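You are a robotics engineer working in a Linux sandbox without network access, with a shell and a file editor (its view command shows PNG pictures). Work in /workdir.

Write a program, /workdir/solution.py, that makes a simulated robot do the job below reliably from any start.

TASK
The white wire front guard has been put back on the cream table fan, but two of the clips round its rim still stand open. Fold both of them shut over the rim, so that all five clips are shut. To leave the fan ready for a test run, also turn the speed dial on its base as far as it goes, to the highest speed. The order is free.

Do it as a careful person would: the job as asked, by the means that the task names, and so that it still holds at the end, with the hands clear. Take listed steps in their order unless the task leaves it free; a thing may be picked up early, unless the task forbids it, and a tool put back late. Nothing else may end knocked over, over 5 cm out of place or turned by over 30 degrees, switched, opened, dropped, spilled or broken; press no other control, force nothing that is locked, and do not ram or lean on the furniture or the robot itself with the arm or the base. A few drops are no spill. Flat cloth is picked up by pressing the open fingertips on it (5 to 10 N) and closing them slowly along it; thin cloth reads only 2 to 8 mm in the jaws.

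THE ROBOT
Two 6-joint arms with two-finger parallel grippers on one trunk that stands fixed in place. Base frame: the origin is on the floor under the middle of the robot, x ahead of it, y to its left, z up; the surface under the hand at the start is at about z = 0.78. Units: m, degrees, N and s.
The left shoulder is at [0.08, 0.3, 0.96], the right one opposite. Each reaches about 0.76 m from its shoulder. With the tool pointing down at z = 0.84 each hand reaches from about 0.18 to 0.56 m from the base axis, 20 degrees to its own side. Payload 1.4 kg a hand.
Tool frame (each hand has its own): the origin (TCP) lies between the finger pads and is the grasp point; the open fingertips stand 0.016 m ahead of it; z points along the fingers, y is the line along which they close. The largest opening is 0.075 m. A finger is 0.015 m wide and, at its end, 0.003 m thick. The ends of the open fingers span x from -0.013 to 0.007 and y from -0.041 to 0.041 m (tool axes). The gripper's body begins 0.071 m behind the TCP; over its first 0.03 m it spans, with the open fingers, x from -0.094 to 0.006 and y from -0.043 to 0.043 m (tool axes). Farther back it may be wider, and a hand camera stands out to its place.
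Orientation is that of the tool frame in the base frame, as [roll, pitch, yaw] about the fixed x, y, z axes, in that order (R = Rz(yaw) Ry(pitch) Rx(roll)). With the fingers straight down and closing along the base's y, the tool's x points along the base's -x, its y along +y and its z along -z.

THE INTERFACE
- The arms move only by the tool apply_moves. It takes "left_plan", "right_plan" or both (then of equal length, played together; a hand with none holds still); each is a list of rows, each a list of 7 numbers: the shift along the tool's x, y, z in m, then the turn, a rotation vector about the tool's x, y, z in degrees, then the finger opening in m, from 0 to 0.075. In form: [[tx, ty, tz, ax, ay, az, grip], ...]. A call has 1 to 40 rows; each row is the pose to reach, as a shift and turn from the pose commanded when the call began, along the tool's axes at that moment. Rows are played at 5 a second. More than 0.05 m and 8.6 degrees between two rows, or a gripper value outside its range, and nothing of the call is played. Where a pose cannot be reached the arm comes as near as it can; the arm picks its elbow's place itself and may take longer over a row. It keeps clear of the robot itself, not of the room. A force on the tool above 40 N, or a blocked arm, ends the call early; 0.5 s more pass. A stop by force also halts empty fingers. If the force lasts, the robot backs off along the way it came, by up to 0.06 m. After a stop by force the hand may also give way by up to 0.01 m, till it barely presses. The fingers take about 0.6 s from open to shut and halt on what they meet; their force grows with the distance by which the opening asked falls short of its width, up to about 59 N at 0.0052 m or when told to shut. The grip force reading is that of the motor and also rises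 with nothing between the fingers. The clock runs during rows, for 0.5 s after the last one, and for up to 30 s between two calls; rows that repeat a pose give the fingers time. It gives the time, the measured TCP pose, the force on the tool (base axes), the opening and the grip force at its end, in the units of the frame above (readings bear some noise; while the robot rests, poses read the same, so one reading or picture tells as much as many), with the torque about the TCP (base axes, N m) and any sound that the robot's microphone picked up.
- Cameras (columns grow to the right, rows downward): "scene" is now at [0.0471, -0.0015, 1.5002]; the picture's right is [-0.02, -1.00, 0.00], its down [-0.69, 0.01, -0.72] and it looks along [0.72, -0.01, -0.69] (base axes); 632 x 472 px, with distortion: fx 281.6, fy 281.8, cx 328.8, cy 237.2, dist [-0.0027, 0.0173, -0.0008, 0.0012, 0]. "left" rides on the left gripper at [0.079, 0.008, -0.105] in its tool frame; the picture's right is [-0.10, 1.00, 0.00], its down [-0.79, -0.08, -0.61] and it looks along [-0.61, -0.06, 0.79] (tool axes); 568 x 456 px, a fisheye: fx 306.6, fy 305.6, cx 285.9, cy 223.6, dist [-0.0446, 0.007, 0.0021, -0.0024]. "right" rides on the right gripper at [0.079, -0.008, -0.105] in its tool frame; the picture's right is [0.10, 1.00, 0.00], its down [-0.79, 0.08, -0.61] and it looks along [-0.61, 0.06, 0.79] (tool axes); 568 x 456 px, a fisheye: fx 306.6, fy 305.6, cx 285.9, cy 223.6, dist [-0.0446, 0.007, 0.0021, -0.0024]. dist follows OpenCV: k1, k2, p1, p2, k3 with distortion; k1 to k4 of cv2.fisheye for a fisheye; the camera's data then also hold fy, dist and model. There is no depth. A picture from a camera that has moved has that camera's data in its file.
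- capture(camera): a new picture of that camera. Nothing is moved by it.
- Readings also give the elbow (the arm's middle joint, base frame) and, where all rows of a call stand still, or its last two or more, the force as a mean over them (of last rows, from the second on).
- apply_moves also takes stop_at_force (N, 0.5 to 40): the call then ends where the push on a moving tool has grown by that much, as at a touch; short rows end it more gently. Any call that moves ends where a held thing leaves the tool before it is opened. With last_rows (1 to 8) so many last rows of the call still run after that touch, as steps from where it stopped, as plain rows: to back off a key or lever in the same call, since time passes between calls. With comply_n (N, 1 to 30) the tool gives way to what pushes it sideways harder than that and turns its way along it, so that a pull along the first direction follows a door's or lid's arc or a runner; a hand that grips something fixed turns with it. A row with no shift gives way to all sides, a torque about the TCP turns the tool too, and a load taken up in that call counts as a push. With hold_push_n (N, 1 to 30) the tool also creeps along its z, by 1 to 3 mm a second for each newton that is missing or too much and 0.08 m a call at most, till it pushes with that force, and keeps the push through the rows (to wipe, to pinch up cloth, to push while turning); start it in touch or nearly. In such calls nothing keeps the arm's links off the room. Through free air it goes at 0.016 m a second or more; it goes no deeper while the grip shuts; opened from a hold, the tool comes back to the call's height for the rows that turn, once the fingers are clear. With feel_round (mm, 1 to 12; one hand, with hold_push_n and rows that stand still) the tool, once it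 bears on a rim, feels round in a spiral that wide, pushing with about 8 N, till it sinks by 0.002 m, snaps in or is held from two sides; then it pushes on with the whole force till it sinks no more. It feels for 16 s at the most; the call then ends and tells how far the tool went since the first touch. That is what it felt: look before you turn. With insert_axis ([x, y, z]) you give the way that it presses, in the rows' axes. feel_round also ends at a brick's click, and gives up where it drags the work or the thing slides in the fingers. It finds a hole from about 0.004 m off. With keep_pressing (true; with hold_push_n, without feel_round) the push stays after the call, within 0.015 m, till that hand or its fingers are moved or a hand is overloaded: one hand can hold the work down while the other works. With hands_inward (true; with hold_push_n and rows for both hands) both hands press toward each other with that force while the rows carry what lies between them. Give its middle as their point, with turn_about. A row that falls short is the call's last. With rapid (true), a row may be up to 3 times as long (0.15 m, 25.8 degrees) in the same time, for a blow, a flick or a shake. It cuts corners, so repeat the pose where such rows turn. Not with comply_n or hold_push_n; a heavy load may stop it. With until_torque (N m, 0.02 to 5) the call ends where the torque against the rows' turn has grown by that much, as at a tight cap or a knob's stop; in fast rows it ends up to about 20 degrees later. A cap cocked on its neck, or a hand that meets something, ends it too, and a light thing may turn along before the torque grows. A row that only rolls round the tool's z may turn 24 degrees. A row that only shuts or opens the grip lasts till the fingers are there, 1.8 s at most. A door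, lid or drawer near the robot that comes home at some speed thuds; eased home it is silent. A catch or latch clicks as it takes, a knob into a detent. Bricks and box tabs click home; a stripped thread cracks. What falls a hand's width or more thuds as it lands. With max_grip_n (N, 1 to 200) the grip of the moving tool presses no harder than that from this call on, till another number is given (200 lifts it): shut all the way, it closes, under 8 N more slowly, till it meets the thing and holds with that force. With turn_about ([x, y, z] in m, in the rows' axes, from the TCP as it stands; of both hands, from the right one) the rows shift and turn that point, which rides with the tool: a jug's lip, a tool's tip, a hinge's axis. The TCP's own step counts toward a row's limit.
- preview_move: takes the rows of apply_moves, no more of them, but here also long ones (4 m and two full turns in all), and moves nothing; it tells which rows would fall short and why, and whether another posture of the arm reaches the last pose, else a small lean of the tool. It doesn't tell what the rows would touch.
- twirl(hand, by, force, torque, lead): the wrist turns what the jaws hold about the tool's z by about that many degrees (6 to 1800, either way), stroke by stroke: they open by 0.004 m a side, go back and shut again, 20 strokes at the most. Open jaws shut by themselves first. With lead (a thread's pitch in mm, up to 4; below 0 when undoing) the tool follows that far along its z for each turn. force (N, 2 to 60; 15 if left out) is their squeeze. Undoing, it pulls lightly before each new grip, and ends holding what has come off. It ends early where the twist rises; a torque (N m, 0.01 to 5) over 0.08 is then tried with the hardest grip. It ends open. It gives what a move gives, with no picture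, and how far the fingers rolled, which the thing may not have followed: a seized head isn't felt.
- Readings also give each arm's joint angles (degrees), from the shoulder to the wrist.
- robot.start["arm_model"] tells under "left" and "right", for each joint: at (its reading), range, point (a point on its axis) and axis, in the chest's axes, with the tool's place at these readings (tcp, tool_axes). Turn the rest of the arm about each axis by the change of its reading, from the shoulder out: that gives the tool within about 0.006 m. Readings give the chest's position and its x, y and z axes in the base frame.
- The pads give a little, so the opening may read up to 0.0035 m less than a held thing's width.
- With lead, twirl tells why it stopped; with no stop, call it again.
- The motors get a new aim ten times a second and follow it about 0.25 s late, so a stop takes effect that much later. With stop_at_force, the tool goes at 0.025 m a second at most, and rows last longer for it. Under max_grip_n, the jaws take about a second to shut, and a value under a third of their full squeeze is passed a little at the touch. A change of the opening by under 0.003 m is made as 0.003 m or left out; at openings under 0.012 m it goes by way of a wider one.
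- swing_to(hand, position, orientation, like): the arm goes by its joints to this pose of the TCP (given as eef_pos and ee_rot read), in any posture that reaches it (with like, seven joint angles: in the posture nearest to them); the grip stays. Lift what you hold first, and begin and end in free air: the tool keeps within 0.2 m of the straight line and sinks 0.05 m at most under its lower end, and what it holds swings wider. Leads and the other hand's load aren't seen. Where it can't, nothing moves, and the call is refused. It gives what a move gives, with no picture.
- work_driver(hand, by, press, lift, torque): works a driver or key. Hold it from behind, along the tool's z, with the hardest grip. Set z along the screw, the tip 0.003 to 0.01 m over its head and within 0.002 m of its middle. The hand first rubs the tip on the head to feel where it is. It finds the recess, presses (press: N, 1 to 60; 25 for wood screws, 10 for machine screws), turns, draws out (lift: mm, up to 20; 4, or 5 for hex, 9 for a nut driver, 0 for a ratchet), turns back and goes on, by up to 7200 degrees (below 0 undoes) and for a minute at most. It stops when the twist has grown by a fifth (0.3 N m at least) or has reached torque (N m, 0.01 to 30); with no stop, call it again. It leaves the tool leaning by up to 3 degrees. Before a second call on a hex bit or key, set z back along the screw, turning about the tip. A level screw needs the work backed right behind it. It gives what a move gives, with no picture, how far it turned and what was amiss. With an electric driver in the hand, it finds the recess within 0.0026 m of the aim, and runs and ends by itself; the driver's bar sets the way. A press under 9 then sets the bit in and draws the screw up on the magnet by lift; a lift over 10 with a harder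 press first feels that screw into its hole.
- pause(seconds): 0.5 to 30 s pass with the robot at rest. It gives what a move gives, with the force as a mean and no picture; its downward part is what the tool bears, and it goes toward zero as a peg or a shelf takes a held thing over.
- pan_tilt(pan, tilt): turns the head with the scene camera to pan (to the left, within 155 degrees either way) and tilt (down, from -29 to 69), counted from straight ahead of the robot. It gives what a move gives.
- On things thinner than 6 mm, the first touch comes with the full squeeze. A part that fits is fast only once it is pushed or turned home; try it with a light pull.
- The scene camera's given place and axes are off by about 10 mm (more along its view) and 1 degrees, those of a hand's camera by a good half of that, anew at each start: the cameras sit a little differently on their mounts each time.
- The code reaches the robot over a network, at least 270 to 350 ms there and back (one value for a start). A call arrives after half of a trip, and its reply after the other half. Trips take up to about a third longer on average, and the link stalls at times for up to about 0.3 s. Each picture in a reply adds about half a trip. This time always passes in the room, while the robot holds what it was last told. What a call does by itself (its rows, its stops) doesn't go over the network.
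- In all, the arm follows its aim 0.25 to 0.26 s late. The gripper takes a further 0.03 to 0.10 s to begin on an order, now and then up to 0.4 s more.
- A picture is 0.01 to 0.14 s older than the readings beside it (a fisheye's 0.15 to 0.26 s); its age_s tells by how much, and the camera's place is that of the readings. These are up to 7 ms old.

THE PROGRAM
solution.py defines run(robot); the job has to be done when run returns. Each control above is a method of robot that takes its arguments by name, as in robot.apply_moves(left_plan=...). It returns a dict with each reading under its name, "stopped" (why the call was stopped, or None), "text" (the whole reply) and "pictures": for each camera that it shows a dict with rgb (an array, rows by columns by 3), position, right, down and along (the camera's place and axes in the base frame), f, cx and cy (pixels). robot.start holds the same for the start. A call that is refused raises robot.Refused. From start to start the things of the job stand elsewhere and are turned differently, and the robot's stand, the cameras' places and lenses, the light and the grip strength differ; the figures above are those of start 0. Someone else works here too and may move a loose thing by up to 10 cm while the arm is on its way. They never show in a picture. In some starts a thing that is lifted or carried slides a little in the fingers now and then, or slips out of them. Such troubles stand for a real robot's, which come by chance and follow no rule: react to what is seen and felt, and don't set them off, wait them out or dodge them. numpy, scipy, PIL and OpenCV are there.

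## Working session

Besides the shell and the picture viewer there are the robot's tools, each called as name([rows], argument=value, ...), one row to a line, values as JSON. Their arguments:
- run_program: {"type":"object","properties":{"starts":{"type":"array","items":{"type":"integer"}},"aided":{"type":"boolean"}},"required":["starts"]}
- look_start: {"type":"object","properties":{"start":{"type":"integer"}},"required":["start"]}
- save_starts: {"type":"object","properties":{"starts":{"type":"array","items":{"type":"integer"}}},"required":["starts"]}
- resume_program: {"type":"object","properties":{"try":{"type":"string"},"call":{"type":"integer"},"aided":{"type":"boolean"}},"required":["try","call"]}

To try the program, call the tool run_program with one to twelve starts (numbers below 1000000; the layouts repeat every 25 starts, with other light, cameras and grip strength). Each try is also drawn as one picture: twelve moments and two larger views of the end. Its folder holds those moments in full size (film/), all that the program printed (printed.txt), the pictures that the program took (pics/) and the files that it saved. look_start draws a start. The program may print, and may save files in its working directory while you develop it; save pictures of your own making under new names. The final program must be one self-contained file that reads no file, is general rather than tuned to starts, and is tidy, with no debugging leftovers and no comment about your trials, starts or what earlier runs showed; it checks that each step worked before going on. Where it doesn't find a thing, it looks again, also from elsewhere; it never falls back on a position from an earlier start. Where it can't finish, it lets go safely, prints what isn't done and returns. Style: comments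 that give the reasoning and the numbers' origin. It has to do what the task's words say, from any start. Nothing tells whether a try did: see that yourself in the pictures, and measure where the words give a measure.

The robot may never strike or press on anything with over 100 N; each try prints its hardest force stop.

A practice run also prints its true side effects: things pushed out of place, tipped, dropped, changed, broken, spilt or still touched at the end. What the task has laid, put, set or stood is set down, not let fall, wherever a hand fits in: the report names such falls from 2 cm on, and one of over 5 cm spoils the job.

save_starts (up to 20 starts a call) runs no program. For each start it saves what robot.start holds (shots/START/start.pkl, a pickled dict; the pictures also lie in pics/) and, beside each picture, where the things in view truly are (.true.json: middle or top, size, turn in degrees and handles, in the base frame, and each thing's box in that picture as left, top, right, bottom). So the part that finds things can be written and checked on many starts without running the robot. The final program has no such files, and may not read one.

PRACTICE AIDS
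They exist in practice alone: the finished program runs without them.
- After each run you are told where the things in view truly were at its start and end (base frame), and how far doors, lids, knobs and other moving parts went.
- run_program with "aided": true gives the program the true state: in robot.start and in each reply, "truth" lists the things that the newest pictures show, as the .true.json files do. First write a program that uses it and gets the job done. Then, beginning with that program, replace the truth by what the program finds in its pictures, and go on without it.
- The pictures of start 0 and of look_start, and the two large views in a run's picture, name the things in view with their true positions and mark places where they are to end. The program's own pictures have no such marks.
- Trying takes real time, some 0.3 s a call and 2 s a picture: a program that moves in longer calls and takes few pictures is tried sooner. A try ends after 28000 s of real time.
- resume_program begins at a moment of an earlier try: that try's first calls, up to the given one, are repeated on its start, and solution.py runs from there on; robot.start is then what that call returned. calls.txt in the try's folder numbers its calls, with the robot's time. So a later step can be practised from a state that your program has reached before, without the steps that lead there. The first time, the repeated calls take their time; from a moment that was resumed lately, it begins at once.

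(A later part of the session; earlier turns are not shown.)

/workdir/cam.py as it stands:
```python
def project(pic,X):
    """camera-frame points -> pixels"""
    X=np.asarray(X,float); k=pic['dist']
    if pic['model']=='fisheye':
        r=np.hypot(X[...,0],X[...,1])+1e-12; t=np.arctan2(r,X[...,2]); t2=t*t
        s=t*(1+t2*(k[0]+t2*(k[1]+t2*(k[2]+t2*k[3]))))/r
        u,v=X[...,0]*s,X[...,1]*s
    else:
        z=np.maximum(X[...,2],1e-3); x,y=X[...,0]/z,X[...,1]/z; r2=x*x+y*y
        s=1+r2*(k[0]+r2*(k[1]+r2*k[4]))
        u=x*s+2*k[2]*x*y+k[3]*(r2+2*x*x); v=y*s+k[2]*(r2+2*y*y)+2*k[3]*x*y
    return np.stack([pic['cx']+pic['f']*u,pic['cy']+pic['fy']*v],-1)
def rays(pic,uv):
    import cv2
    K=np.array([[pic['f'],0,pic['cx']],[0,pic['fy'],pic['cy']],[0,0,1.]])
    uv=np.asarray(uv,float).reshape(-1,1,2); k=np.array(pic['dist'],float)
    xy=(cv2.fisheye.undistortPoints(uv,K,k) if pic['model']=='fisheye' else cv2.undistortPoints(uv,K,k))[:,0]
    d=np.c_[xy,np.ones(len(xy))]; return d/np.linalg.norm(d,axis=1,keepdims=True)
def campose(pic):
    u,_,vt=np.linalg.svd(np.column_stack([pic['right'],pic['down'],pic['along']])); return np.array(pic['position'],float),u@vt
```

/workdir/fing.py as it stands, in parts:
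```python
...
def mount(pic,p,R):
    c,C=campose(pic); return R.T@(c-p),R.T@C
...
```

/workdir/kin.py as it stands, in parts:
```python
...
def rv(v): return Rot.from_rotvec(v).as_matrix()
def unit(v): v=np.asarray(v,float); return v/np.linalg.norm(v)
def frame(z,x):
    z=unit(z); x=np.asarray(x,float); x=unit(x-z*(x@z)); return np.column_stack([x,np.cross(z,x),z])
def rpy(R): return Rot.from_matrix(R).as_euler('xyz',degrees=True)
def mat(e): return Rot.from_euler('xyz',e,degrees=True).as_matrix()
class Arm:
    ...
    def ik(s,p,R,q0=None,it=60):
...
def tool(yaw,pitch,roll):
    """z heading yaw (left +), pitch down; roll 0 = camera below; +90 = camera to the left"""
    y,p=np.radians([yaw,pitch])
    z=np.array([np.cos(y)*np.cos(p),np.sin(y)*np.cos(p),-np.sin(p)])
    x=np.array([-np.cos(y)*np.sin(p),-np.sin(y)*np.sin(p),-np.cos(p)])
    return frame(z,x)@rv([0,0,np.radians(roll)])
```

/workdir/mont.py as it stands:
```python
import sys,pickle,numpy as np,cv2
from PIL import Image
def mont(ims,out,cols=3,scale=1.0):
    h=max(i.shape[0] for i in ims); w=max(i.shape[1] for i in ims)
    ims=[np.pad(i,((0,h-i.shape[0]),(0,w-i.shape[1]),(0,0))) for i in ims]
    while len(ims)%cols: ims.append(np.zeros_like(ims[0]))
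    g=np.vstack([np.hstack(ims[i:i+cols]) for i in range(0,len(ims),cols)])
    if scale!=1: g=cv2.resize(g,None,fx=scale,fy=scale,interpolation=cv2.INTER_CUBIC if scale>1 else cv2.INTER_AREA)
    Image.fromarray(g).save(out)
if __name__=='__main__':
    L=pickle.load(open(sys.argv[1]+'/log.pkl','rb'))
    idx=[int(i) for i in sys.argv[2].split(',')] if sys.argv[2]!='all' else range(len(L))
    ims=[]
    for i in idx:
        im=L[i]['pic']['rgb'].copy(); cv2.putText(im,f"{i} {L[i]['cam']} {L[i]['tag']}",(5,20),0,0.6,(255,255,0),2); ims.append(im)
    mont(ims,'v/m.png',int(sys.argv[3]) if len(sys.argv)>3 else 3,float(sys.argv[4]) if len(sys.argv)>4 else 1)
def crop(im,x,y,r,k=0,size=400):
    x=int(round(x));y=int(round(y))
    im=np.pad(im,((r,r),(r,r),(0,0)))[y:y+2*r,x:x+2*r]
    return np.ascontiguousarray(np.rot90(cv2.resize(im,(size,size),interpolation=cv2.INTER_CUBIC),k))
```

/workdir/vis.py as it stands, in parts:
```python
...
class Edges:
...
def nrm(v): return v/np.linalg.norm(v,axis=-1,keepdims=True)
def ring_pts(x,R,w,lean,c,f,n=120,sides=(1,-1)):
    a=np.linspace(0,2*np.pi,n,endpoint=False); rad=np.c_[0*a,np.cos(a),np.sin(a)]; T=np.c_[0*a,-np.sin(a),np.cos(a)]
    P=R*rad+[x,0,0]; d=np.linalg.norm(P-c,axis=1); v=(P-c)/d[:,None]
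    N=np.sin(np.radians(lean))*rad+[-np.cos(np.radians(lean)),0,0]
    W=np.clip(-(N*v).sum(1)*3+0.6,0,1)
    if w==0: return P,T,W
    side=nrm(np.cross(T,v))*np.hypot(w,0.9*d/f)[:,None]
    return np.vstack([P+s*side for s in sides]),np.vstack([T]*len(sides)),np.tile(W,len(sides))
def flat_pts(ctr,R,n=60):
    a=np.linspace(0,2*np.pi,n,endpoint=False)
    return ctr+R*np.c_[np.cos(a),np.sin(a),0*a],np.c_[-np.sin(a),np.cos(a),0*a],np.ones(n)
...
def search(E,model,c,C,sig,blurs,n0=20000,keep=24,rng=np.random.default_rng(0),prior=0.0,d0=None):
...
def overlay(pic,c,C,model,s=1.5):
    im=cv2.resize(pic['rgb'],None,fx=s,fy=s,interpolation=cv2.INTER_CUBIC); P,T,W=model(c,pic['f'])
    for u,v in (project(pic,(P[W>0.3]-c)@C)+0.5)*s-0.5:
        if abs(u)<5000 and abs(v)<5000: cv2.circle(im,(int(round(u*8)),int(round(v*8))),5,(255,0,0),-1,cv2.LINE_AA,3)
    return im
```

```bash
cd /workdir; cat > ctl.py <<'E'
import pickle
def cat(parts): return [np.concatenate(x) for x in zip(*parts)]
def tube(x,R,w,lean,c,f,n=120,gap=0):
    a=np.linspace(0,2*np.pi,n,endpoint=False); rad=np.c_[0*a,np.cos(a),np.sin(a)]; T=np.c_[0*a,-np.sin(a),np.cos(a)]
    P=R*rad+[x,0,0]; d=np.linalg.norm(P-c,axis=1); v=(P-c)/d[:,None]
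    N=np.sin(np.radians(lean))*rad+[-np.cos(np.radians(lean)),0,0]
    W=np.clip(-(N*v).sum(1)*3+0.6,0,1)
    side=nrm(np.cross(T,v))*np.maximum(w,1.2*d/f)[:,None]
    return np.vstack([P+s*side+np.outer(s*side[:,0]>0,[gap,0,0]) for s in (1,-1)]),np.vstack([T]*2),np.tile(W,2)
def fan_model(c,f):
    return cat([tube(0,0.1724,0.0026,90,c,f,120,0.006),tube(-0.0238,0.1639,0.004,80,c,f,120),tube(-0.0569,0.1133,0.0012,15,c,f),ring_pts(-0.0648,0.0437,0,0,c,f,80),flat_pts(np.array([0.073,0,-0.25]),0.0354,100),tube(-0.0319,0.1594,0.0011,60,c,f,80)])
def poly(V,ns):
    P=[];T=[]
    for k,(a,b) in enumerate(zip(V[:-1],V[1:])):
        n=ns[k]; t=(np.arange(n)+0.5)/n; P.append(a+(b-a)*t[:,None]); T.append(np.tile(unit(b-a),(n,1)))
    P=np.vstack(P); return P,np.vstack(T),np.ones(len(P))
def finger_model(c,f):
    V=np.array([[-34.5,0,-20],[-9,0,16],[4,0,16],[4,2.6,16],[5,6.9,-12.3],[6,11,-25]])/1000+[0,0.0377,0]
    return cat([poly(V*[1,s,1],[25,10,6,25,15]) for s in (1,-1)])
NIB=np.array([-0.0025,0,0.016])
LOG=[]
def things(r): return {t['name']:t for t in r.get('truth',[])}
def state(r):
    T=things(r); o=[]
    for n in ('second table fan guard clip','fifth table fan guard clip','table fan speed dial','table fan motor'):
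        if n in T: o.append(f"{n.split()[0 if 'clip' in n else -1]}={T[n]['now']}")
    if 'table fan front guard' in T: t=T['table fan front guard']; o.append(f"guard={t['centre']},{t['yaw']},{t['tilt']}")
    return ' '.join(o)
class Hand:
    def __init__(s,robot,side,O):
        s.r=robot; s.side=side; s.O=O; s.sg=1 if side=='left' else -1
        s.last=robot.pause(seconds=0.5); s.p,s.R=s.read(); s.grip=0.075
        pic=s.snap('cal'); c,C=campose(pic); s.nom=(s.R.T@(c-s.p),s.R.T@C)
        c,C,sc,q=search(Edges(pic,False),finger_model,*s.nom,np.r_[[0.005]*3,[0.006]*3],(3,2,1.2,0.7),n0=5000,prior=0.3)
        s.mount=(c,C); s.dp=np.zeros(3); s.dR=np.eye(3); print('mount',(c-s.nom[0])*1000,round(q,2))
    def snap(s,tag):
        r=s.r.capture(camera=s.side); s.st=state(r); pic=r['pictures'][s.side]
        LOG.append(dict(tag=tag,cam=s.side,pic=pic,read={k:v for k,v in s.last.items() if k!='pictures'},truth=r.get('truth'),O=s.O,mount=getattr(s,'mount',None),nom=getattr(s,'nom',None)))
        return pic
    def read(s): return np.array(s.last[s.side+'_eef_pos']),mat(s.last[s.side+'_ee_rot'])
    def true(s,pR=None):
        p,R=pR or s.read(); return p+R@NIB+s.dp-s.O,s.dR@R
    def cmd(s,n,R):
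        R=s.dR.T@R; return n+s.O-s.dp-R@NIB,R
    def look(s,tag,wide=False,apply=True):
        pic=s.snap(tag); c,C=campose(pic); R=C@s.nom[1].T; p=c-R@s.nom[0]
        n,Rt=s.true((p,R)); c0,C0=n+Rt@(s.mount[0]-NIB),Rt@s.mount[1]; E=Edges(pic)
        if wide:
            c,C,sc,q=search(E,fan_model,c0,C0,np.r_[[0.008]*3,[0.05]*3],(3,2,1.2),prior=0.5)
            c,C,sc,q=search(E,fan_model,c,C,np.r_[[0.004]*3,[0.015]*3],(1.2,0.7),n0=0)
        else: c,C,sc,q=search(E,fan_model,c0,C0,np.r_[[0.002]*3,[0.01]*3],(2,1.2,0.7),n0=2000,prior=1)
        LOG[-1]['pose']=(c,C)
        R1=C@s.mount[1].T; n1=c+R1@(NIB-s.mount[0])
        if apply: s.dp=s.dp+n1-n; s.dR=R1@R.T
        print('look',len(LOG)-1,tag,'nib',(n1*1000).round(1),'chg',((n1-n)*1000).round(1),'dp',(s.dp*1000).round(1),'dR',np.degrees(Rot.from_matrix(R1@R.T).as_rotvec()).round(1),round(q,2),s.st)
        return n1,R1
    def extra(s):
        return [x for x in s.last['text'].split('\n') if not x.startswith(('left','right','clock','chest','head'))]
    def force(s): return np.array(s.last[s.side+'_wrist_force'])
    def swing(s,n,R):
        p,R=s.cmd(n,R)
        s.last=s.r.swing_to(hand=s.side,position=p.tolist(),orientation=rpy(R).tolist()); s.p,s.R=p,R
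    def path(s,way,step=0.03,turn=7,hold=1,**kw):
        rows=[]; p0,R0=s.p,s.R
        for w in way:
            p1,R1=s.cmd(*w); v=Rot.from_matrix(R0.T@R1).as_rotvec()
            n=max(1,int(np.ceil(max(np.linalg.norm(p1-p0)/step,np.degrees(np.linalg.norm(v))/turn))))
            for i in range(1,n+1):
                p=p0+(p1-p0)*i/n; R=R0@rv(v*i/n)
                rows.append([float(x) for x in (*(s.R.T@(p-s.p)),*np.degrees(Rot.from_matrix(s.R.T@R).as_rotvec()),s.grip)])
            p0,R0=p1,R1
        rows+=[rows[-1]]*hold
        s.last=s.r.apply_moves(**{s.side+'_plan':rows},**kw)
        s.p,s.R=p0,R0
        if s.last['stopped'] or s.extra(): print('   >>',s.last['stopped'],s.extra())
        if s.last['stopped']: s.p,s.R=s.read()
    def go(s,n,R,**kw): s.path([(n,R)],**kw)
    def shut(s):
        s.grip=0.0; s.go(*s.true((s.p,s.R)))
def save(): pickle.dump(LOG,open('log.pkl','wb'))
E
cat > e4.py <<'E'
def run(robot):
  try:
    O=np.array(things(robot.start)['table fan front guard']['centre'])+[0.031,0,0]
    for side,s in (('left',1),):
        H=Hand(robot,side,O); H.shut()
        rad=np.array([0,s*np.cos(np.radians(18)),np.sin(np.radians(18))]); ax=np.array([1.,0,0]); tan=s*np.cross(rad,ax)
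        at=lambda x,r:(0.1724+r)*rad+x*ax
        def loc(n): return (np.array([n@ax,n@rad-0.1724,n@tan])*1000).round(1)
        Rc=frame(np.cos(np.radians(40))*ax-np.sin(np.radians(40))*rad,tan)
        far=np.array([-0.13,s*0.16,0.0]); Rf=tool(-s*28,40,0)
        H.swing(far,Rf); H.go(far,Rf,hold=4); H.look('far',True)
        H.go(at(-0.06,0.035),Rc,hold=4); H.look('mid')
        H.go(at(-0.035,0.012),Rc,hold=4); H.look('near')
        for x,r in ((-28,9),(-22,9),(-17,9),(-13,9),(-9,9),(-5,10),(0,10),(5,10),(9,9),(12,6),(14,3),(16,0),(18,-3)):
            H.go(at(x/1000,r/1000),Rc,hold=1); n,_=H.look('push',apply=False)
            print('     cmd',x,r,'read',loc(H.true()[0]),'seen',loc(n),'F',H.force())
        H.go(at(0.0,0.03),Rc); H.go(at(-0.05,0.035),Rc,hold=3); H.look('after')
        H.go(far,Rf,hold=3); H.look('after')
  finally: save()
E
cat > build.sh <<'E'
#!/bin/bash
(cat kin.py cam.py; grep -v '^from geo' vis.py; cat ctl.py $1) > solution.py
E
chmod +x build.sh; ./build.sh e4.py
```

```text
(no output)
```

run_program(starts=[1], aided=true)

```text
start 1: the program ran to its end; ended at 56 s after 41 calls; force stops 0; side effects: none; picture: runs/007_start1/film.png
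truly, at the start (base frame, m): second table fan guard clip middle [0.586, 0.169, 1.125], turned to 100.0 degrees (shut 0.0, open 100.0); fifth table fan guard clip middle [0.586, -0.169, 1.125], turned to 100.0 degrees (shut 0.0, open 100.0); table fan speed dial middle [0.665, 0.0, 0.825], turned to 0.0 degrees (shut 0.0, open 120.0); second pedestal fan guard clip middle [0.617, 0.357, 0.84], turned to 100.0 degrees (shut 0.0, open 100.0); fourth table fan guard clip middle [0.599, -0.104, 0.927], turned to 0.0 degrees (shut 0.0, open 100.0); third table fan guard clip middle [0.599, 0.104, 0.927], turned to 0.0 degrees (shut 0.0, open 100.0); soap paste tin middle [0.766, -0.32, 0.79], turned 0.0 degrees; table fan front guard middle [0.561, 0.0, 1.07], turned -90.0 degrees; spares drawer middle [0.544, 0.037, 0.647], slid to 0.0 (shut 0.0, open 0.36); table fan rotor nut middle [0.581, 0.0, 1.07], turned -90.0 degrees; table fan guard screw middle [0.666, 0.056, 1.07], turned -90.0 degrees; table fan rotor middle [0.621, -0.015, 1.059], turned -90.0 degrees; table fan guard screw middle [0.666, 0.0, 1.014], turned -90.0 degrees; third pedestal fan guard clip middle [0.657, 0.637, 0.84], turned to 100.0 degrees (shut 0.0, open 100.0); table fan rear guard middle [0.631, 0.0, 1.07], turned -90.0 degrees
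truly, at the end (base frame, m): second table fan guard clip middle [0.601, 0.17, 1.124], turned to -0.0 degrees (shut 0.0, open 100.0); fifth table fan guard clip middle [0.584, -0.167, 1.125], turned to 100.0 degrees (shut 0.0, open 100.0); table fan speed dial middle [0.665, 0.0, 0.825], turned to 0.0 degrees (shut 0.0, open 120.0); table fan front guard middle [0.561, 0.002, 1.07], turned -91.0 degrees; table fan rotor nut middle [0.581, 0.002, 1.07], turned -91.0 degrees; third table fan guard clip middle [0.6, 0.106, 0.927], turned to 0.0 degrees (shut 0.0, open 100.0); table fan rotor middle [0.621, -0.014, 1.059], turned -91.0 degrees; table fan guard screw middle [0.667, 0.057, 1.07], turned -91.0 degrees; table fan rear guard middle [0.631, 0.002, 1.07], turned -91.0 degrees; table fan guard screw middle [0.666, 0.001, 1.126], turned -91.0 degrees; first table fan guard clip middle [0.599, 0.002, 1.247], turned to -0.0 degrees (shut 0.0, open 100.0); table fan guard screw middle [0.666, 0.001, 1.014], turned -91.0 degrees; fourth table fan guard clip middle [0.598, -0.102, 0.927], turned to 0.0 degrees (shut 0.0, open 100.0); table fan motor middle [0.733, 0.0, 1.063], turned to -0.6 degrees (shut 0.0, open 42.0); second pedestal fan guard clip middle [0.617, 0.357, 0.84], turned to 100.0 degrees (shut 0.0, open 100.0); soap paste tin middle [0.766, -0.32, 0.79], turned 0.0 degrees
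truly, parts that move: second table fan guard clip turns from 0 (shut) to 100 (open) degrees: 100 at the start, -0 to 100 on the way, -0 at the end; fifth table fan guard clip turns from 0 (shut) to 100 (open) degrees: 100 at the start, 100 to 100 on the way, 100 at the end; table fan speed dial turns from 0 (shut) to 120 (open) degrees: 0 at the start, 0 to 0 on the way, 0 at the end; second pedestal fan guard clip turns from 0 (shut) to 100 (open) degrees: 100 at the start, 100 to 100 on the way, 100 at the end; fourth table fan guard clip turns from 0 (shut) to 100 (open) degrees: 0 at the start, 0 to 0 on the way, 0 at the end; third table fan guard clip turns from 0 (shut) to 100 (open) degrees: 0 at the start, 0 to 0 on the way, 0 at the end; spares drawer slides from 0 (shut) to 360 (open) mm: 0 at the start, 0 to 0 on the way, 0 at the end; third pedestal fan guard clip turns from 0 (shut) to 100 (open) degrees: 100 at the start, 100 to 100 on the way, 100 at the end
12.3  -1.5] F [-6.2  1.5 -2.1]
look 9 push nib [ -9.3 177.5  60.8] chg [-1.   1.   2.7] dp [-7.8  3.6  5.4] dR [-0.4 -2.9 -0. ] 0.11 second=77.8 fifth=100.0 dial=0.0 motor=-0.0 guard=[0.561, 0.0, 1.07],-90.0,90
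     cmd -5 10 read [-7.9 13.2 -1. ] seen [-9.3 15.2 -3. ] F [-5.3  0.1 -0.6]
look 10 push nib [ -4.8 180.3  58.5] chg [-1.6  2.6 -0. ] dp [-7.8  3.6  5.4] dR [-0.3 -2.7  0.2] 0.1 second=58.0 fifth=100.0 dial=0.0 motor=0.0 guard=[0.561, 0.0, 1.07],-90.0,90
     cmd 0 10 read [-2.8 14.8 -1. ] seen [-4.8 17.2  0.1] F [-5.1  0.6 -1.5]
look 11 push nib [  1.5 180.1  59.1] chg [-1.4  2.6  0.7] dp [-7.8  3.6  5.4] dR [-0.3 -2.7  0.2] 0.09 second=33.8 fifth=100.0 dial=0.0 motor=0.0 guard=[0.561, 0.0, 1.07],-90.0,90
     cmd 5 10 read [ 3.3 14.7 -0.7] seen [ 1.5 17.1 -0.5] F [-4.4  1.3 -1.9]
look 12 push nib [  6.4 177.7  56.7] chg [-0.8  1.8 -0.8] dp [-7.8  3.6  5.4] dR [-0.2 -2.5  0.2] 0.09 second=14.7 fifth=100.0 dial=0.0 motor=0.0 guard=[0.561, 0.0, 1.07],-90.0,90
     cmd 9 9 read [ 7.3 12.6 -0.3] seen [ 6.4 14.1  1. ] F [-5.3  1.2 -1.6]
   >> None ['heard: click']
look 13 push nib [  9.  175.   55.4] chg [-1.1  1.5 -0.6] dp [-7.8  3.6  5.4] dR [-0.1 -2.5  0.1] 0.11 second=-0.0 fifth=100.0 dial=0.0 motor=0.0 guard=[0.561, 0.0, 1.07],-90.0,90
     cmd 12 6 read [10.4  9.8  0.3] seen [ 9.  11.2  1.4] F [-4.8  1.1 -1.8]
look 14 push nib [  9.1 175.1  55.4] chg [-1.2  1.8 -0.5] dp [-7.8  3.6  5.4] dR [-0.1 -2.5  0.1] 0.1 second=-0.0 fifth=100.0 dial=0.0 motor=-0.0 guard=[0.561, 0.0, 1.07],-90.0,90
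     cmd 14 3 read [10.6  9.5  0.3] seen [ 9.1 11.3  1.4] F [-7.   2.4 -2.9]
look 15 push nib [  9.1 175.3  55.1] chg [-1.8  1.9 -0.5] dp [-7.8  3.6  5.4] dR [-0.1 -2.4  0.3] 0.1 second=-0.0 fifth=100.0 dial=0.0 motor=-0.2 guard=[0.561, 0.001, 1.07],-90.0,90
     cmd 16 0 read [11.1  9.8  0.4] seen [ 9.1 11.3  1.7] F [-10.2   4.4  -1.8]
look 16 push nib [  9.6 174.8  54.7] chg [-2.5  0.5 -1.1] dp [-7.8  3.6  5.4] dR [-0.2 -2.3  0.5] 0.08 second=-0.0 fifth=100.0 dial=0.0 motor=-0.6 guard=[0.561, 0.002, 1.07],-91.0,90
     cmd 18 -3 read [12.5 10.5  0.8] seen [ 9.6 10.7  2. ] F [-13.1   4.9  -3.5]
look 17 after nib [-52.6 191.8  64.7] chg [-3.  -3.8  0.1] dp [-10.8  -0.2   5.5] dR [-0.1 -3.   0. ] 0.14 second=-0.0 fifth=100.0 dial=0.0 motor=-0.6 guard=[0.561, 0.002, 1.07],-91.0,90
look 18 after nib [-129.6  157.9    2.2] chg [ 1.2 -2.3  0.9] dp [-9.5 -2.5  6.4] dR [-0.4 -2.9  0.3] 0.16 second=-0.0 fifth=100.0 dial=0.0 motor=-0.6 guard=[0.561, 0.002, 1.07],-91.0,90
```

```bash
cd /workdir; head -16 runs/007_start1/printed.txt | cut -c1-140; python3 -c "
from mont import *
L=pickle.load(open('runs/007_start1/log.pkl','rb'))
I=lambda i:L[i]['pic']['rgb']
mont([crop(I(i),295,175,50,0,300) for i in (2,3,7,10,13,17)]+[crop(I(i),300,190,190,0,300) for i in (1,18)]+[crop(I(i),350,270,50,0,300) for i in (1,18)],'v/a.png',5)
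"
```

```text
mount [-7.8337 -0.4094 12.0559] 0.32
look 1 far nib [-136.   160.9   16.2] chg [-8.2  1.1  6.4] dp [-8.2  1.1  6.4] dR [-0.6 -2.8 -0.2] 0.16 second=100.0 fifth=100.0 dial=0.0 mo
look 2 mid nib [-64.1 199.2  65.9] chg [-0.7  1.4 -0.7] dp [-8.9  2.5  5.7] dR [-0.1 -3.  -0.5] 0.15 second=100.0 fifth=100.0 dial=0.0 motor
look 3 near nib [-38.8 178.6  52.1] chg [ 1.1  1.1 -0.4] dp [-7.8  3.6  5.4] dR [-0.1 -2.9 -0.3] 0.13 second=100.0 fifth=100.0 dial=0.0 moto
look 4 push nib [-33.  176.   52.5] chg [-1.   1.4  0.2] dp [-7.8  3.6  5.4] dR [-0.4 -2.6 -0.1] 0.13 second=100.0 fifth=100.0 dial=0.0 moto
     cmd -28 9 read [-31.3   9.8   4.1] seen [-33.   11.2   4.5] F [-5.6  1.2 -2. ]
look 5 push nib [-27.  175.9  54.5] chg [-2.   1.4  1.5] dp [-7.8  3.6  5.4] dR [-0.1 -2.8  0. ] 0.12 second=100.0 fifth=100.0 dial=0.0 moto
     cmd -22 9 read [-24.7   9.8   3.7] seen [-27.   11.7   2.5] F [-3.8  0.4 -1.5]
look 6 push nib [-22.6 175.7  54. ] chg [-2.   1.9  0.4] dp [-7.8  3.6  5.4] dR [-0.2 -2.7  0.2] 0.13 second=100.0 fifth=100.0 dial=0.0 moto
     cmd -17 9 read [-20.4   9.4   2.9] seen [-22.6  11.4   2.9] F [-4.4  0.1 -2.5]
look 7 push nib [-16.6 174.5  58. ] chg [-1.7  0.8  1.5] dp [-7.8  3.6  5.4] dR [-0.1 -2.8 -0. ] 0.13 second=100.0 fifth=100.0 dial=0.0 moto
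     cmd -13 9 read [-14.9   9.9  -0.1] seen [-16.6  11.5  -1.3] F [-3.8  0.4 -2.7]
look 8 push nib [-13.8 175.2  58.5] chg [-1.5  1.1  1.5] dp [-7.8  3.6  5.4] dR [-0.5 -2.9 -0. ] 0.11 second=96.2 fifth=100.0 dial=0.0 motor
     cmd -9 9 read [-12.1  11.   -0.8] seen [-13.8  12.3  -1.5] F [-6.2  1.5 -2.1]
look 9 push nib [ -9.3 177.5  60.8] chg [-1.   1.   2.7] dp [-7.8  3.6  5.4] dR [-0.4 -2.9 -0. ] 0.11 second=77.8 fifth=100.0 dial=0.0 motor
     cmd -5 10 read [-7.9 13.2 -1. ] seen [-9.3 15.2 -3. ] F [-5.3  0.1 -0.6]
```

View /workdir/v/a.png

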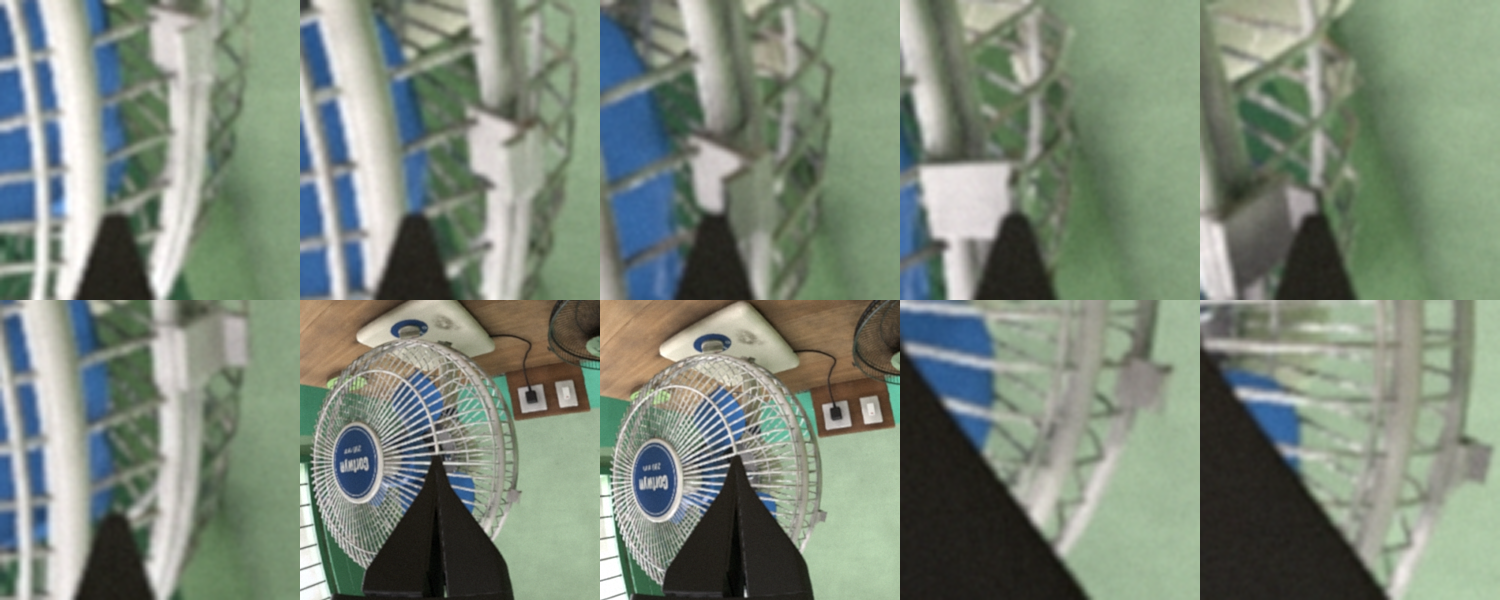

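```bash
cd /workdir; cat > meas.py <<'E'
from vis import *; from mont import *
exec(open('ctl.py').read())
A=pickle.load(open('runs/006_start4/log.pkl','rb')); B=pickle.load(open('runs/004_start1/log.pkl','rb'))
m,poses=pickle.load(open('p4.pkl','rb'))
ims=[]
def rect(pic,c,C,o,u,v,ur,vr,s):
    a,b=np.meshgrid(np.arange(*ur,1/s),np.arange(*vr,-1/s)); P=o+(a[...,None]*u+b[...,None]*v)/1000
    uv=project(pic,(P-c)@C).astype(np.float32); im=cv2.remap(pic['rgb'],uv[...,0],uv[...,1],cv2.INTER_CUBIC)
    for k in range(-200,300,5):
        for l in range(-100,100,5):
            if k%10==0 or l%10==0 or 1: cv2.circle(im,(int((k-ur[0])*s),int((vr[0]-l)*s)),2 if k==0 or l==0 else 1,(255,0,0),-1)
    return im
D=np.array([0.073,0,-0.25]); u=np.array([0.5,0.866,0]); n=np.array([-0.866,0.5,0])
for L,i,ref,O in ((A,9,('a',7),[0.642,0,1.07]),(B,6,('b',0),[0.592,0,1.07]),(A,18,('a',16),[0.642,0,1.07])):
    pic=L[i]['pic']; c0,C0=campose(pic); cr,Cr=campose(L[ref[1]]['pic']); c1,C1=poses[ref]
    dR=C1@Cr.T; C=dR@C0; c=c0+(c1-cr)+C0@Cr.T@(dR.T@np.zeros(3))
    E=Edges(pic); c,C,s,q=search(E,fan_model,c,C,np.r_[[0.004]*3,[0.015]*3],(3,2,1.2,0.7),n0=5000,prior=0.5); print(q,c)
    sg=np.sign((c-D)@n)
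    if i!=18: ims.append(rect(pic,c,C,D+n*0.0033*sg,u,np.array([0,0,1.]),(-30,30),(25,-10),9))
    else: ims.append(rect(pic,c,C,D-u*0.018,n,np.array([0,0,1.]),(-30,30),(25,-10),9))
    ims.append(overlay(pic,c,C,fan_model,1)[:315,:540])
mont(ims[0::2]+ims[1::2],'v/a.png',3)
E
python3 meas.py
```

```text
0.17110670624267235 [-0.1036  0.0283 -0.2141]
0.15163586810021695 [-0.0657  0.1235 -0.1936]
0.16329258604056085 [-0.1059 -0.0347 -0.1953]
```

View /workdir/v/a.png

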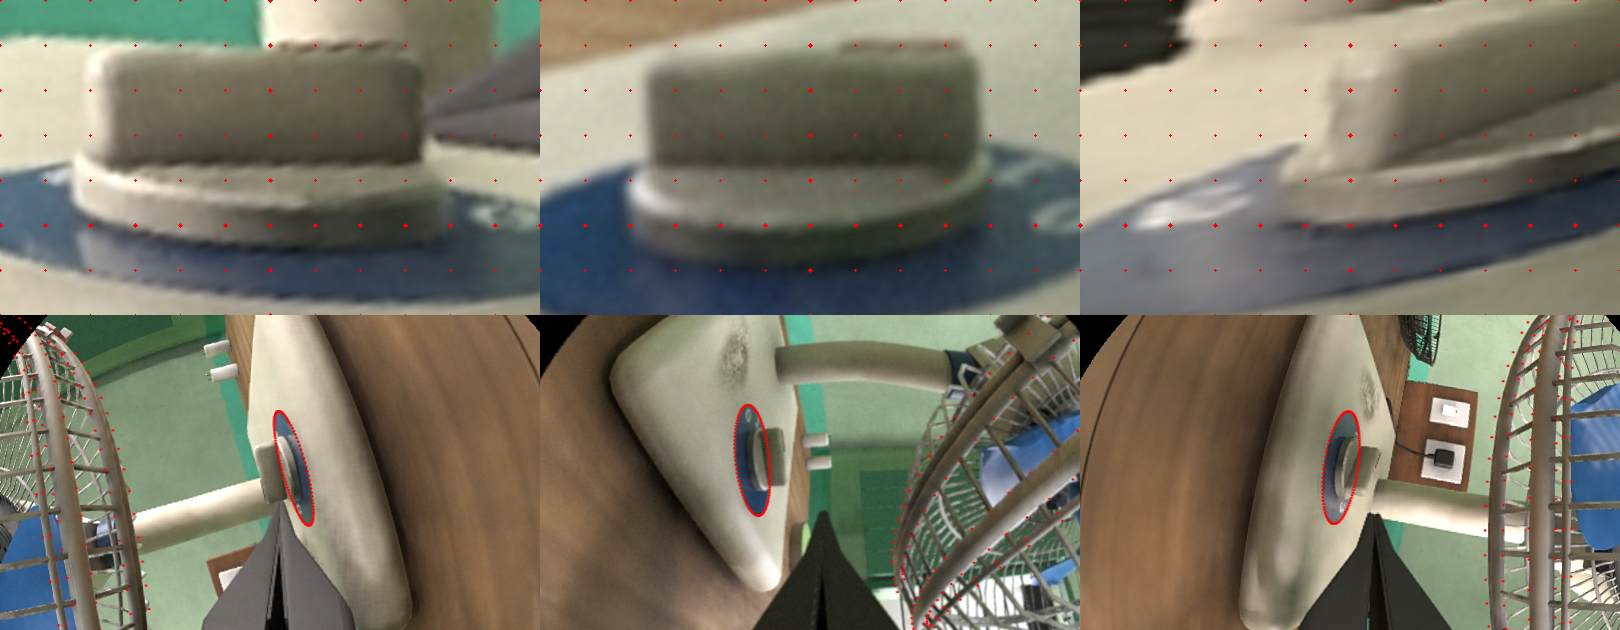

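```bash
cd /workdir; cat > clear.py <<'E'
from kin import *
import pickle,itertools
np.set_printoptions(precision=1,suppress=True,linewidth=200)
d=pickle.load(open('shots/0/start.pkl','rb')); ARM={'left':Arm(d['arm_model']['left']),'right':Arm(d['arm_model']['right'])}
NIB=np.array([-0.0025,0,0.016])
def grip_pts(sg):
    P=[]
    for z,hy,x0 in ((0.016,0.0026,-0.009),(0.0,0.006,-0.02),(-0.012,0.008,-0.029),(-0.025,0.014,-0.04),(-0.037,0.02,-0.052),(-0.05,0.026,-0.08),(-0.07,0.027,-0.09)):
        for x in np.linspace(x0,0.005,8): P+=[(x,hy,z),(x,-hy,z)]
    nf=len(P)
    for x in np.linspace(-0.094,0.006,11):
        for y in (-0.043,0,0.043):
            for z in (-0.066,-0.076,-0.086): P.append((x,y,z))
    for z in np.linspace(-0.09,-0.2,8):
        for a in np.linspace(0,6.28,12): P.append((-0.044+0.031*np.cos(a),0.031*np.sin(a),z))
    for c in itertools.product((-0.02,0.02),repeat=3): P.append(np.array([0.083,sg*0.008,-0.112])+c)
    for x in np.linspace(0,0.08,6): P+=[(x,0.012,-0.112),(x,-0.012,-0.112)]
    return np.array(P)-NIB
prof=np.array([(-0.066,0),(-0.066,0.05),(-0.058,0.114),(-0.048,0.149),(-0.033,0.162),(-0.024,0.168),(-0.003,0.1755),(0.009,0.1755),(0.03,0.170),(0.05,0.158),(0.0635,0.137),(0.076,0.05),(0.076,0)])
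def sdf(P):
    q=np.abs(P-[0.153,0,-0.27])-np.array([0.13,0.105,0.02])+0.006
    base=np.linalg.norm(np.maximum(q,0),axis=1)+np.minimum(q.max(1),0)-0.006
    Q=np.c_[P[:,0],np.hypot(P[:,1],P[:,2])]; e=prof[1:]-prof[:-1]; n=np.c_[-e[:,1],e[:,0]]; n/=np.linalg.norm(n,axis=1,keepdims=True)
    guard=((Q[:,None]-prof[:-1])*n).sum(2).max(1)
    clip=np.linalg.norm(np.c_[P[:,0]-0.01,np.abs(P[:,1])-0.106,P[:,2]+0.146],axis=1)-0.01
    return np.array([base.min(),guard.min(),clip.min(),(P[:,2]+0.29).min()])
def nib_at(ang,sg,R,rho=0.0145,z=-0.2360):
    # rib end at angle ang; finger on the side toward the hand's own side; leading corner touches
    u=np.array([np.cos(np.radians(ang)),np.sin(np.radians(ang)),0]); t=np.array([-u[1],u[0],0]) # ccw side
    corner=np.array([0.073,0,z])+rho*u+0.004*t
    s=np.sign(R[:,0]@t); return corner+s*0.0065*R[:,0]*[1,1,0]
def test(side,a,angs):
    sg=1 if side=='left' else -1; R=tool(*a); G=grip_pts(sg)@R.T
    return np.min([sdf(G+nib_at(x,sg,R)) for x in angs],0)
def reach(side,a,angs):
    sg=1 if side=='left' else -1; R=tool(*a); worst=999
    for O in ([0.542,0,1.07],[0.592,-0.05*sg,1.07],[0.642,0.05*sg,1.07],[0.642,-0.05*sg,1.07]):
        for back in (0,0.05):
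            q,e=ARM[side].ik(O+nib_at(angs[1],sg,R)-R@NIB-back*R[:,2],R)
            A=ARM[side]; worst=min(worst,-e*1000 if e>1e-3 else np.minimum(q-A.rng[:,0],A.rng[:,1]-q)[A.idx].min())
    return worst
if __name__=='__main__':
  for side,angs,hs in (('left',(60,30,0,-15),(-50,-40,-30,-20,-10)),('right',(200,180,150,120),(20,30,40,50,60))):
    for h in hs:
      for r0 in (90,-90):
        best=max(((test(side,(h,p,r),angs).min(),p,r) for p in range(4,32,2) for r in range(r0-35,r0+36,5)))
        a=(h,*best[1:]); print(side,a,test(side,a,angs)*1000,round(reach(side,a,angs),1))
E
python3 clear.py
```

```text
left (-50, 20, 105) [-1.1 -0.7 20.9 20.8] -9.9
left (-50, 18, -60) [-0.1  0.9  0.  14.1] -6.5
left (-40, 18, 105) [-0.5 -1.6 18.9 17.3] 4.6
left (-40, 18, -75) [ 0.  -1.4  2.1 35.7] 30.5
left (-30, 12, 95) [ 2.   1.7 25.6 21.3] 20.7
left (-30, 14, -70) [-1.4 -1.   5.4 19.6] 30.1
left (-20, 10, 95) [ 0.6  3.2 28.5 18.2] 20.0
left (-20, 12, -75) [ 1.3 -0.6  2.4 23.3] 23.4
left (-10, 8, 90) [ 1.3  5.  40.1 22.8] 22.0
left (-10, 10, -85) [ 2.7  1.7 12.8 25.3] 18.8
right (20, 8, 80) [ 6.4  6.6  8.7 22. ] 11.2
right (20, 8, -95) [ 6.5  7.8 33.9 15.1] 13.3
right (30, 8, 75) [ 3.1  3.4  4.9 15.2] 13.5
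right (30, 8, -90) [ 5.8  8.5 37.7 22.8] 10.8
right (40, 12, 75) [ 0.3  0.2 10.4 23.3] 26.1
right (40, 10, -100) [ 4.8  5.9 25.6 10.9] 13.2
right (50, 14, 70) [-1.5 -1.3  5.9 19.6] 34.6
right (50, 12, -95) [ 3.   5.1 23.4 21.3] 13.6
right (60, 18, 80) [-0.7 -2.   5.  37.7] -18.7
right (60, 12, -80) [ 0.7 -0.9 21.7 28.2] 23.0
```

```bash
cd /workdir; cat > e5.py <<'E'
D=np.array([0.073,0,-0.25])
def pol(a,r,z=0): return np.array([r*np.cos(np.radians(a)),r*np.sin(np.radians(a)),z])
def run(robot):
  try:
    O=np.array(things(robot.start)['table fan front guard']['centre'])+[0.031,0,0]
    for side,s,h,angs in (('left',1,-20,(85,72,60,50,40,30,20,12)),('right',-1,35,(240,225,212,200,188,176,164,152,140,130,120,112,104))):
        H=Hand(robot,side,O); H.shut()
        R=tool(h,9,s*92); z=0.0145
        def nib(a):
            t=pol(a+90,1); return D+pol(a,0.0135,z)+0.004*t+np.sign(R[:,0]@t)*0.0065*R[:,0]*[1,1,0]
        n0=nib(angs[0]) if s>0 else D+[-0.014,-0.028,z]
        far=n0+pol(h,-0.17,0.05); Rf=tool(h,25,s*92)
        H.swing(far,Rf); H.go(far,Rf,hold=4); H.look('dfar',True)
        H.go(n0+pol(h,-0.09,0.003),tool(h,13,s*92),hold=4); H.look('dgate')
        bias=np.zeros(3)
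        pts=[n0+pol(h,-d) for d in (0.07,0.05,0.035,0.02,0.01,0)]+[nib(a) for a in angs[1 if s>0 else 2:]]
        for k,n in enumerate(pts):
            H.go(n+bias,R,step=0.01); m,Rm=H.look('dial',apply=k<3); e=H.true()[0]-n
            print('     want',((n-D)*1000).round(1),'read err',(e*1000).round(1),'seen err',((m-n)*1000).round(1),'bias',round(bias[2]*1000,1),'rot',np.degrees(Rot.from_matrix(Rm@R.T).as_rotvec()).round(1),'F',H.force())
            bias[2]=np.clip(bias[2]-0.6*e[2],-0.008,0.008)
        H.path([(n+pol(h,-0.06)+bias,R),(n0+pol(h,-0.09,0.003),tool(h,13,s*92))],step=0.01); H.look('out')
        H.go(far,Rf,hold=3); H.look('after')
        H.swing(np.array([0.38,s*0.3,0.95])-O,tool(0,60,0))
  finally: save()
E
./build.sh e5.py; sed -i "s/print('look',len(LOG)-1,tag,'nib',(n1\*1000).round(1),'chg'/print('look',len(LOG)-1,tag,'chg'/" ctl.py; python3 - <<'E'
s=open('/workdir/ctl.py').read()
s=s.replace("'dp',(s.dp*1000).round(1),'dR',np.degrees(Rot.from_matrix(R1@R.T).as_rotvec()).round(1),round(q,2),s.st)","round(q,2),s.st)")
s=s.replace("""o.append(f"guard={t['centre']},{t['yaw']},{t['tilt']}")""","""o.append(f"g={t['centre']},{t['yaw']}") if t['yaw']!=-90 or t['centre'][2]!=1.07 or round(t['centre'][1]*1000)%50 or round(t['centre'][0]*1000)%50!=11 else 0""")
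s=s.replace("if n in T: o.append","if n in T and ('clip' not in n or T[n]['now']!=100) and ('motor' not in n or T[n]['now']!=0): o.append")
open('/workdir/ctl.py','w').write(s)
E
./build.sh e5.py
```

```text
(no output)
```

run_program(starts=[1], aided=true)

```text
start 1: the program ran to its end; ended at 124 s after 86 calls; force stops 0; side effects: none; picture: runs/008_start1/film.png
truly, at the start (base frame, m): second table fan guard clip middle [0.586, 0.169, 1.125], turned to 100.0 degrees (shut 0.0, open 100.0); fifth table fan guard clip middle [0.586, -0.169, 1.125], turned to 100.0 degrees (shut 0.0, open 100.0); table fan speed dial middle [0.665, 0.0, 0.825], turned to 0.0 degrees (shut 0.0, open 120.0); second pedestal fan guard clip middle [0.617, 0.357, 0.84], turned to 100.0 degrees (shut 0.0, open 100.0); fourth table fan guard clip middle [0.599, -0.104, 0.927], turned to 0.0 degrees (shut 0.0, open 100.0); third table fan guard clip middle [0.599, 0.104, 0.927], turned to 0.0 degrees (shut 0.0, open 100.0); soap paste tin middle [0.766, -0.32, 0.79], turned 0.0 degrees; table fan front guard middle [0.561, 0.0, 1.07], turned -90.0 degrees; spares drawer middle [0.544, 0.037, 0.647], slid to 0.0 (shut 0.0, open 0.36); table fan rotor nut middle [0.581, 0.0, 1.07], turned -90.0 degrees; table fan guard screw middle [0.666, 0.056, 1.07], turned -90.0 degrees; table fan rotor middle [0.621, -0.015, 1.059], turned -90.0 degrees; table fan guard screw middle [0.666, 0.0, 1.014], turned -90.0 degrees; third pedestal fan guard clip middle [0.657, 0.637, 0.84], turned to 100.0 degrees (shut 0.0, open 100.0); table fan rear guard middle [0.631, 0.0, 1.07], turned -90.0 degrees
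truly, at the end (base frame, m): second table fan guard clip middle [0.592, 0.174, 1.125], turned to 100.0 degrees (shut 0.0, open 100.0); fifth table fan guard clip middle [0.59, -0.165, 1.125], turned to 100.0 degrees (shut 0.0, open 100.0); table fan speed dial middle [0.67, 0.004, 0.825], turned to 0.2 degrees (shut 0.0, open 120.0); second pedestal fan guard clip middle [0.617, 0.357, 0.84], turned to 100.0 degrees (shut 0.0, open 100.0); fourth table fan guard clip middle [0.603, -0.1, 0.927], turned to 0.0 degrees (shut 0.0, open 100.0); third table fan guard clip middle [0.605, 0.108, 0.927], turned to 0.0 degrees (shut 0.0, open 100.0); table fan front guard middle [0.566, 0.004, 1.07], turned -90.0 degrees; table fan rotor nut middle [0.586, 0.004, 1.07], turned -90.0 degrees; table fan guard screw middle [0.671, 0.06, 1.07], turned -90.0 degrees; table fan rotor middle [0.627, -0.011, 1.059], turned -90.0 degrees; table fan rear guard middle [0.636, 0.004, 1.07], turned -90.0 degrees; table fan guard screw middle [0.671, 0.004, 1.014], turned -90.0 degrees; soap paste tin middle [0.766, -0.32, 0.79], turned 0.0 degrees; spares drawer middle [0.544, 0.037, 0.647], slid to 0.0 (shut 0.0, open 0.36)
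truly, parts that move: second table fan guard clip turns from 0 (shut) to 100 (open) degrees: 100 at the start, 100 to 100 on the way, 100 at the end; fifth table fan guard clip turns from 0 (shut) to 100 (open) degrees: 100 at the start, 100 to 100 on the way, 100 at the end; table fan speed dial turns from 0 (shut) to 120 (open) degrees: 0 at the start, 0 to 0.2 on the way, 0.2 at the end; second pedestal fan guard clip turns from 0 (shut) to 100 (open) degrees: 100 at the start, 100 to 100 on the way, 100 at the end; fourth table fan guard clip turns from 0 (shut) to 100 (open) degrees: 0 at the start, 0 to 0 on the way, 0 at the end; third table fan guard clip turns from 0 (shut) to 100 (open) degrees: 0 at the start, 0 to 0 on the way, 0 at the end; spares drawer slides from 0 (shut) to 360 (open) mm: 0 at the start, 0 to 0 on the way, 0 at the end; third pedestal fan guard clip turns from 0 (shut) to 100 (open) degrees: 100 at the start, 100 to 100 on the way, 100 at the end
0. ] 0.19 dial=0.0
     want [-14.  -28.   14.5] read err [-0.1 -0.8  0. ] seen err [-0.5 -2.   0.8] bias -7.7 rot [ 0.  -0.6  0.7] F [-5.5 -2.9  4.2]
look 27 dial chg [ 0.2 -1.6 -0. ] 0.2 dial=-0.0
     want [ -5.6 -15.8  14.5] read err [-0.4 -3.2 -0.1] seen err [-0.8 -4.6  0.3] bias -7.7 rot [-0.1 -0.5  0. ] F [-10.2  -5.1   5.1]
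look 28 dial chg [ 0.8 -1.3 -0.3] 0.2 dial=0.0
     want [ -7.6 -13.7  14.5] read err [ 1.3 -5.2  0.1] seen err [ 1.6 -6.4  0. ] bias -7.7 rot [-0.3 -0.7 -0.3] F [-5.7 -3.   3.3]
look 29 dial chg [ 0.5 -1.8 -0.2] 0.21 dial=-0.0
     want [ -9.1 -11.1  14.5] read err [ 2.5 -7.4 -0.1] seen err [ 2.9 -9.1  0.1] bias -7.7 rot [-0.3 -0.8 -0.7] F [-8.5 -5.3  4.8]
look 30 dial chg [ 0.7 -2.5 -0.1] 0.22 dial=-0.0
     want [-10.   -8.3  14.5] read err [  3.3 -10.    0.1] seen err [  3.5 -12.1   0.4] bias -7.7 rot [-0.4 -0.7 -1.5] F [-6.7 -4.5  3.8]
look 31 dial chg [ 0.8 -2.5 -0.2] 0.2 dial=-0.0
     want [-10.3  -5.4  14.5] read err [  3.3 -12.7   0.1] seen err [  3.9 -15.1   0.4] bias -7.7 rot [-0.4 -0.8 -2. ] F [-6.9 -5.5  4.1]
look 32 dial chg [ 0.4 -2.8  0.3] 0.21 dial=-0.0
     want [-10.   -2.5  14.5] read err [  3.3 -15.4  -0. ] seen err [  3.3 -18.1   0.5] bias -7.8 rot [-0.5 -0.8 -2.5] F [-12.9  -8.7   5.9]
look 33 dial chg [ 0.7 -2.3 -0.4] 0.19 dial=-0.0 g=[0.562, 0.001, 1.07],-90.0
     want [-9.2  0.3 14.5] read err [  3.3 -17.7  -0.4] seen err [  3.5 -19.7  -0.2] bias -7.8 rot [-0.5 -1.3 -2.9] F [-13.   -9.1   5.6]
look 34 dial chg [-0.4 -2.3 -0.8] 0.18 dial=-0.0 g=[0.563, 0.002, 1.07],-90.0
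     want [-8.   2.5 14.5] read err [  3.4 -19.1  -0.2] seen err [  2.8 -21.2  -0.6] bias -7.5 rot [-0.5 -1.6 -3.3] F [-14.2  -9.2   5.8]
look 35 dial chg [-0.5 -4.5 -0.3] 0.18 dial=-0.0 g=[0.563, 0.002, 1.07],-90.0
     want [-14.   15.   14.5] read err [  8.8 -30.6   0.1] seen err [  7.9 -35.1   0. ] bias -7.4 rot [-0.6 -1.5 -5.8] F [-11.8  -9.5   5.3]
look 36 dial chg [ 0.4 -2.8 -1.5] 0.14 dial=-0.0 g=[0.565, 0.004, 1.07],-90.0
     want [-12.5  16.3  14.5] read err [  9.5 -30.3   0.1] seen err [  9.6 -32.8  -1.4] bias -7.5 rot [-0.6 -1.8 -5.7] F [-12.3 -10.2   5.8]
look 37 dial chg [ 1.8 -1.3 -2.1] 0.15 dial=-0.0 g=[0.566, 0.004, 1.07],-90.0
     want [-10.9  17.4  14.5] read err [  8.9 -30.7  -0. ] seen err [ 10.2 -32.   -1.9] bias -7.5 rot [-0.4 -1.  -5.8] F [-15.1 -10.9   6.1]
look 38 out chg [-4.9 -1.  -1.6] 0.15 dial=0.2 g=[0.566, 0.004, 1.07],-90.0
look 39 after chg [ 0.4  0.5 -0.7] 0.16 dial=0.2 g=[0.566, 0.004, 1.07],-90.0
```

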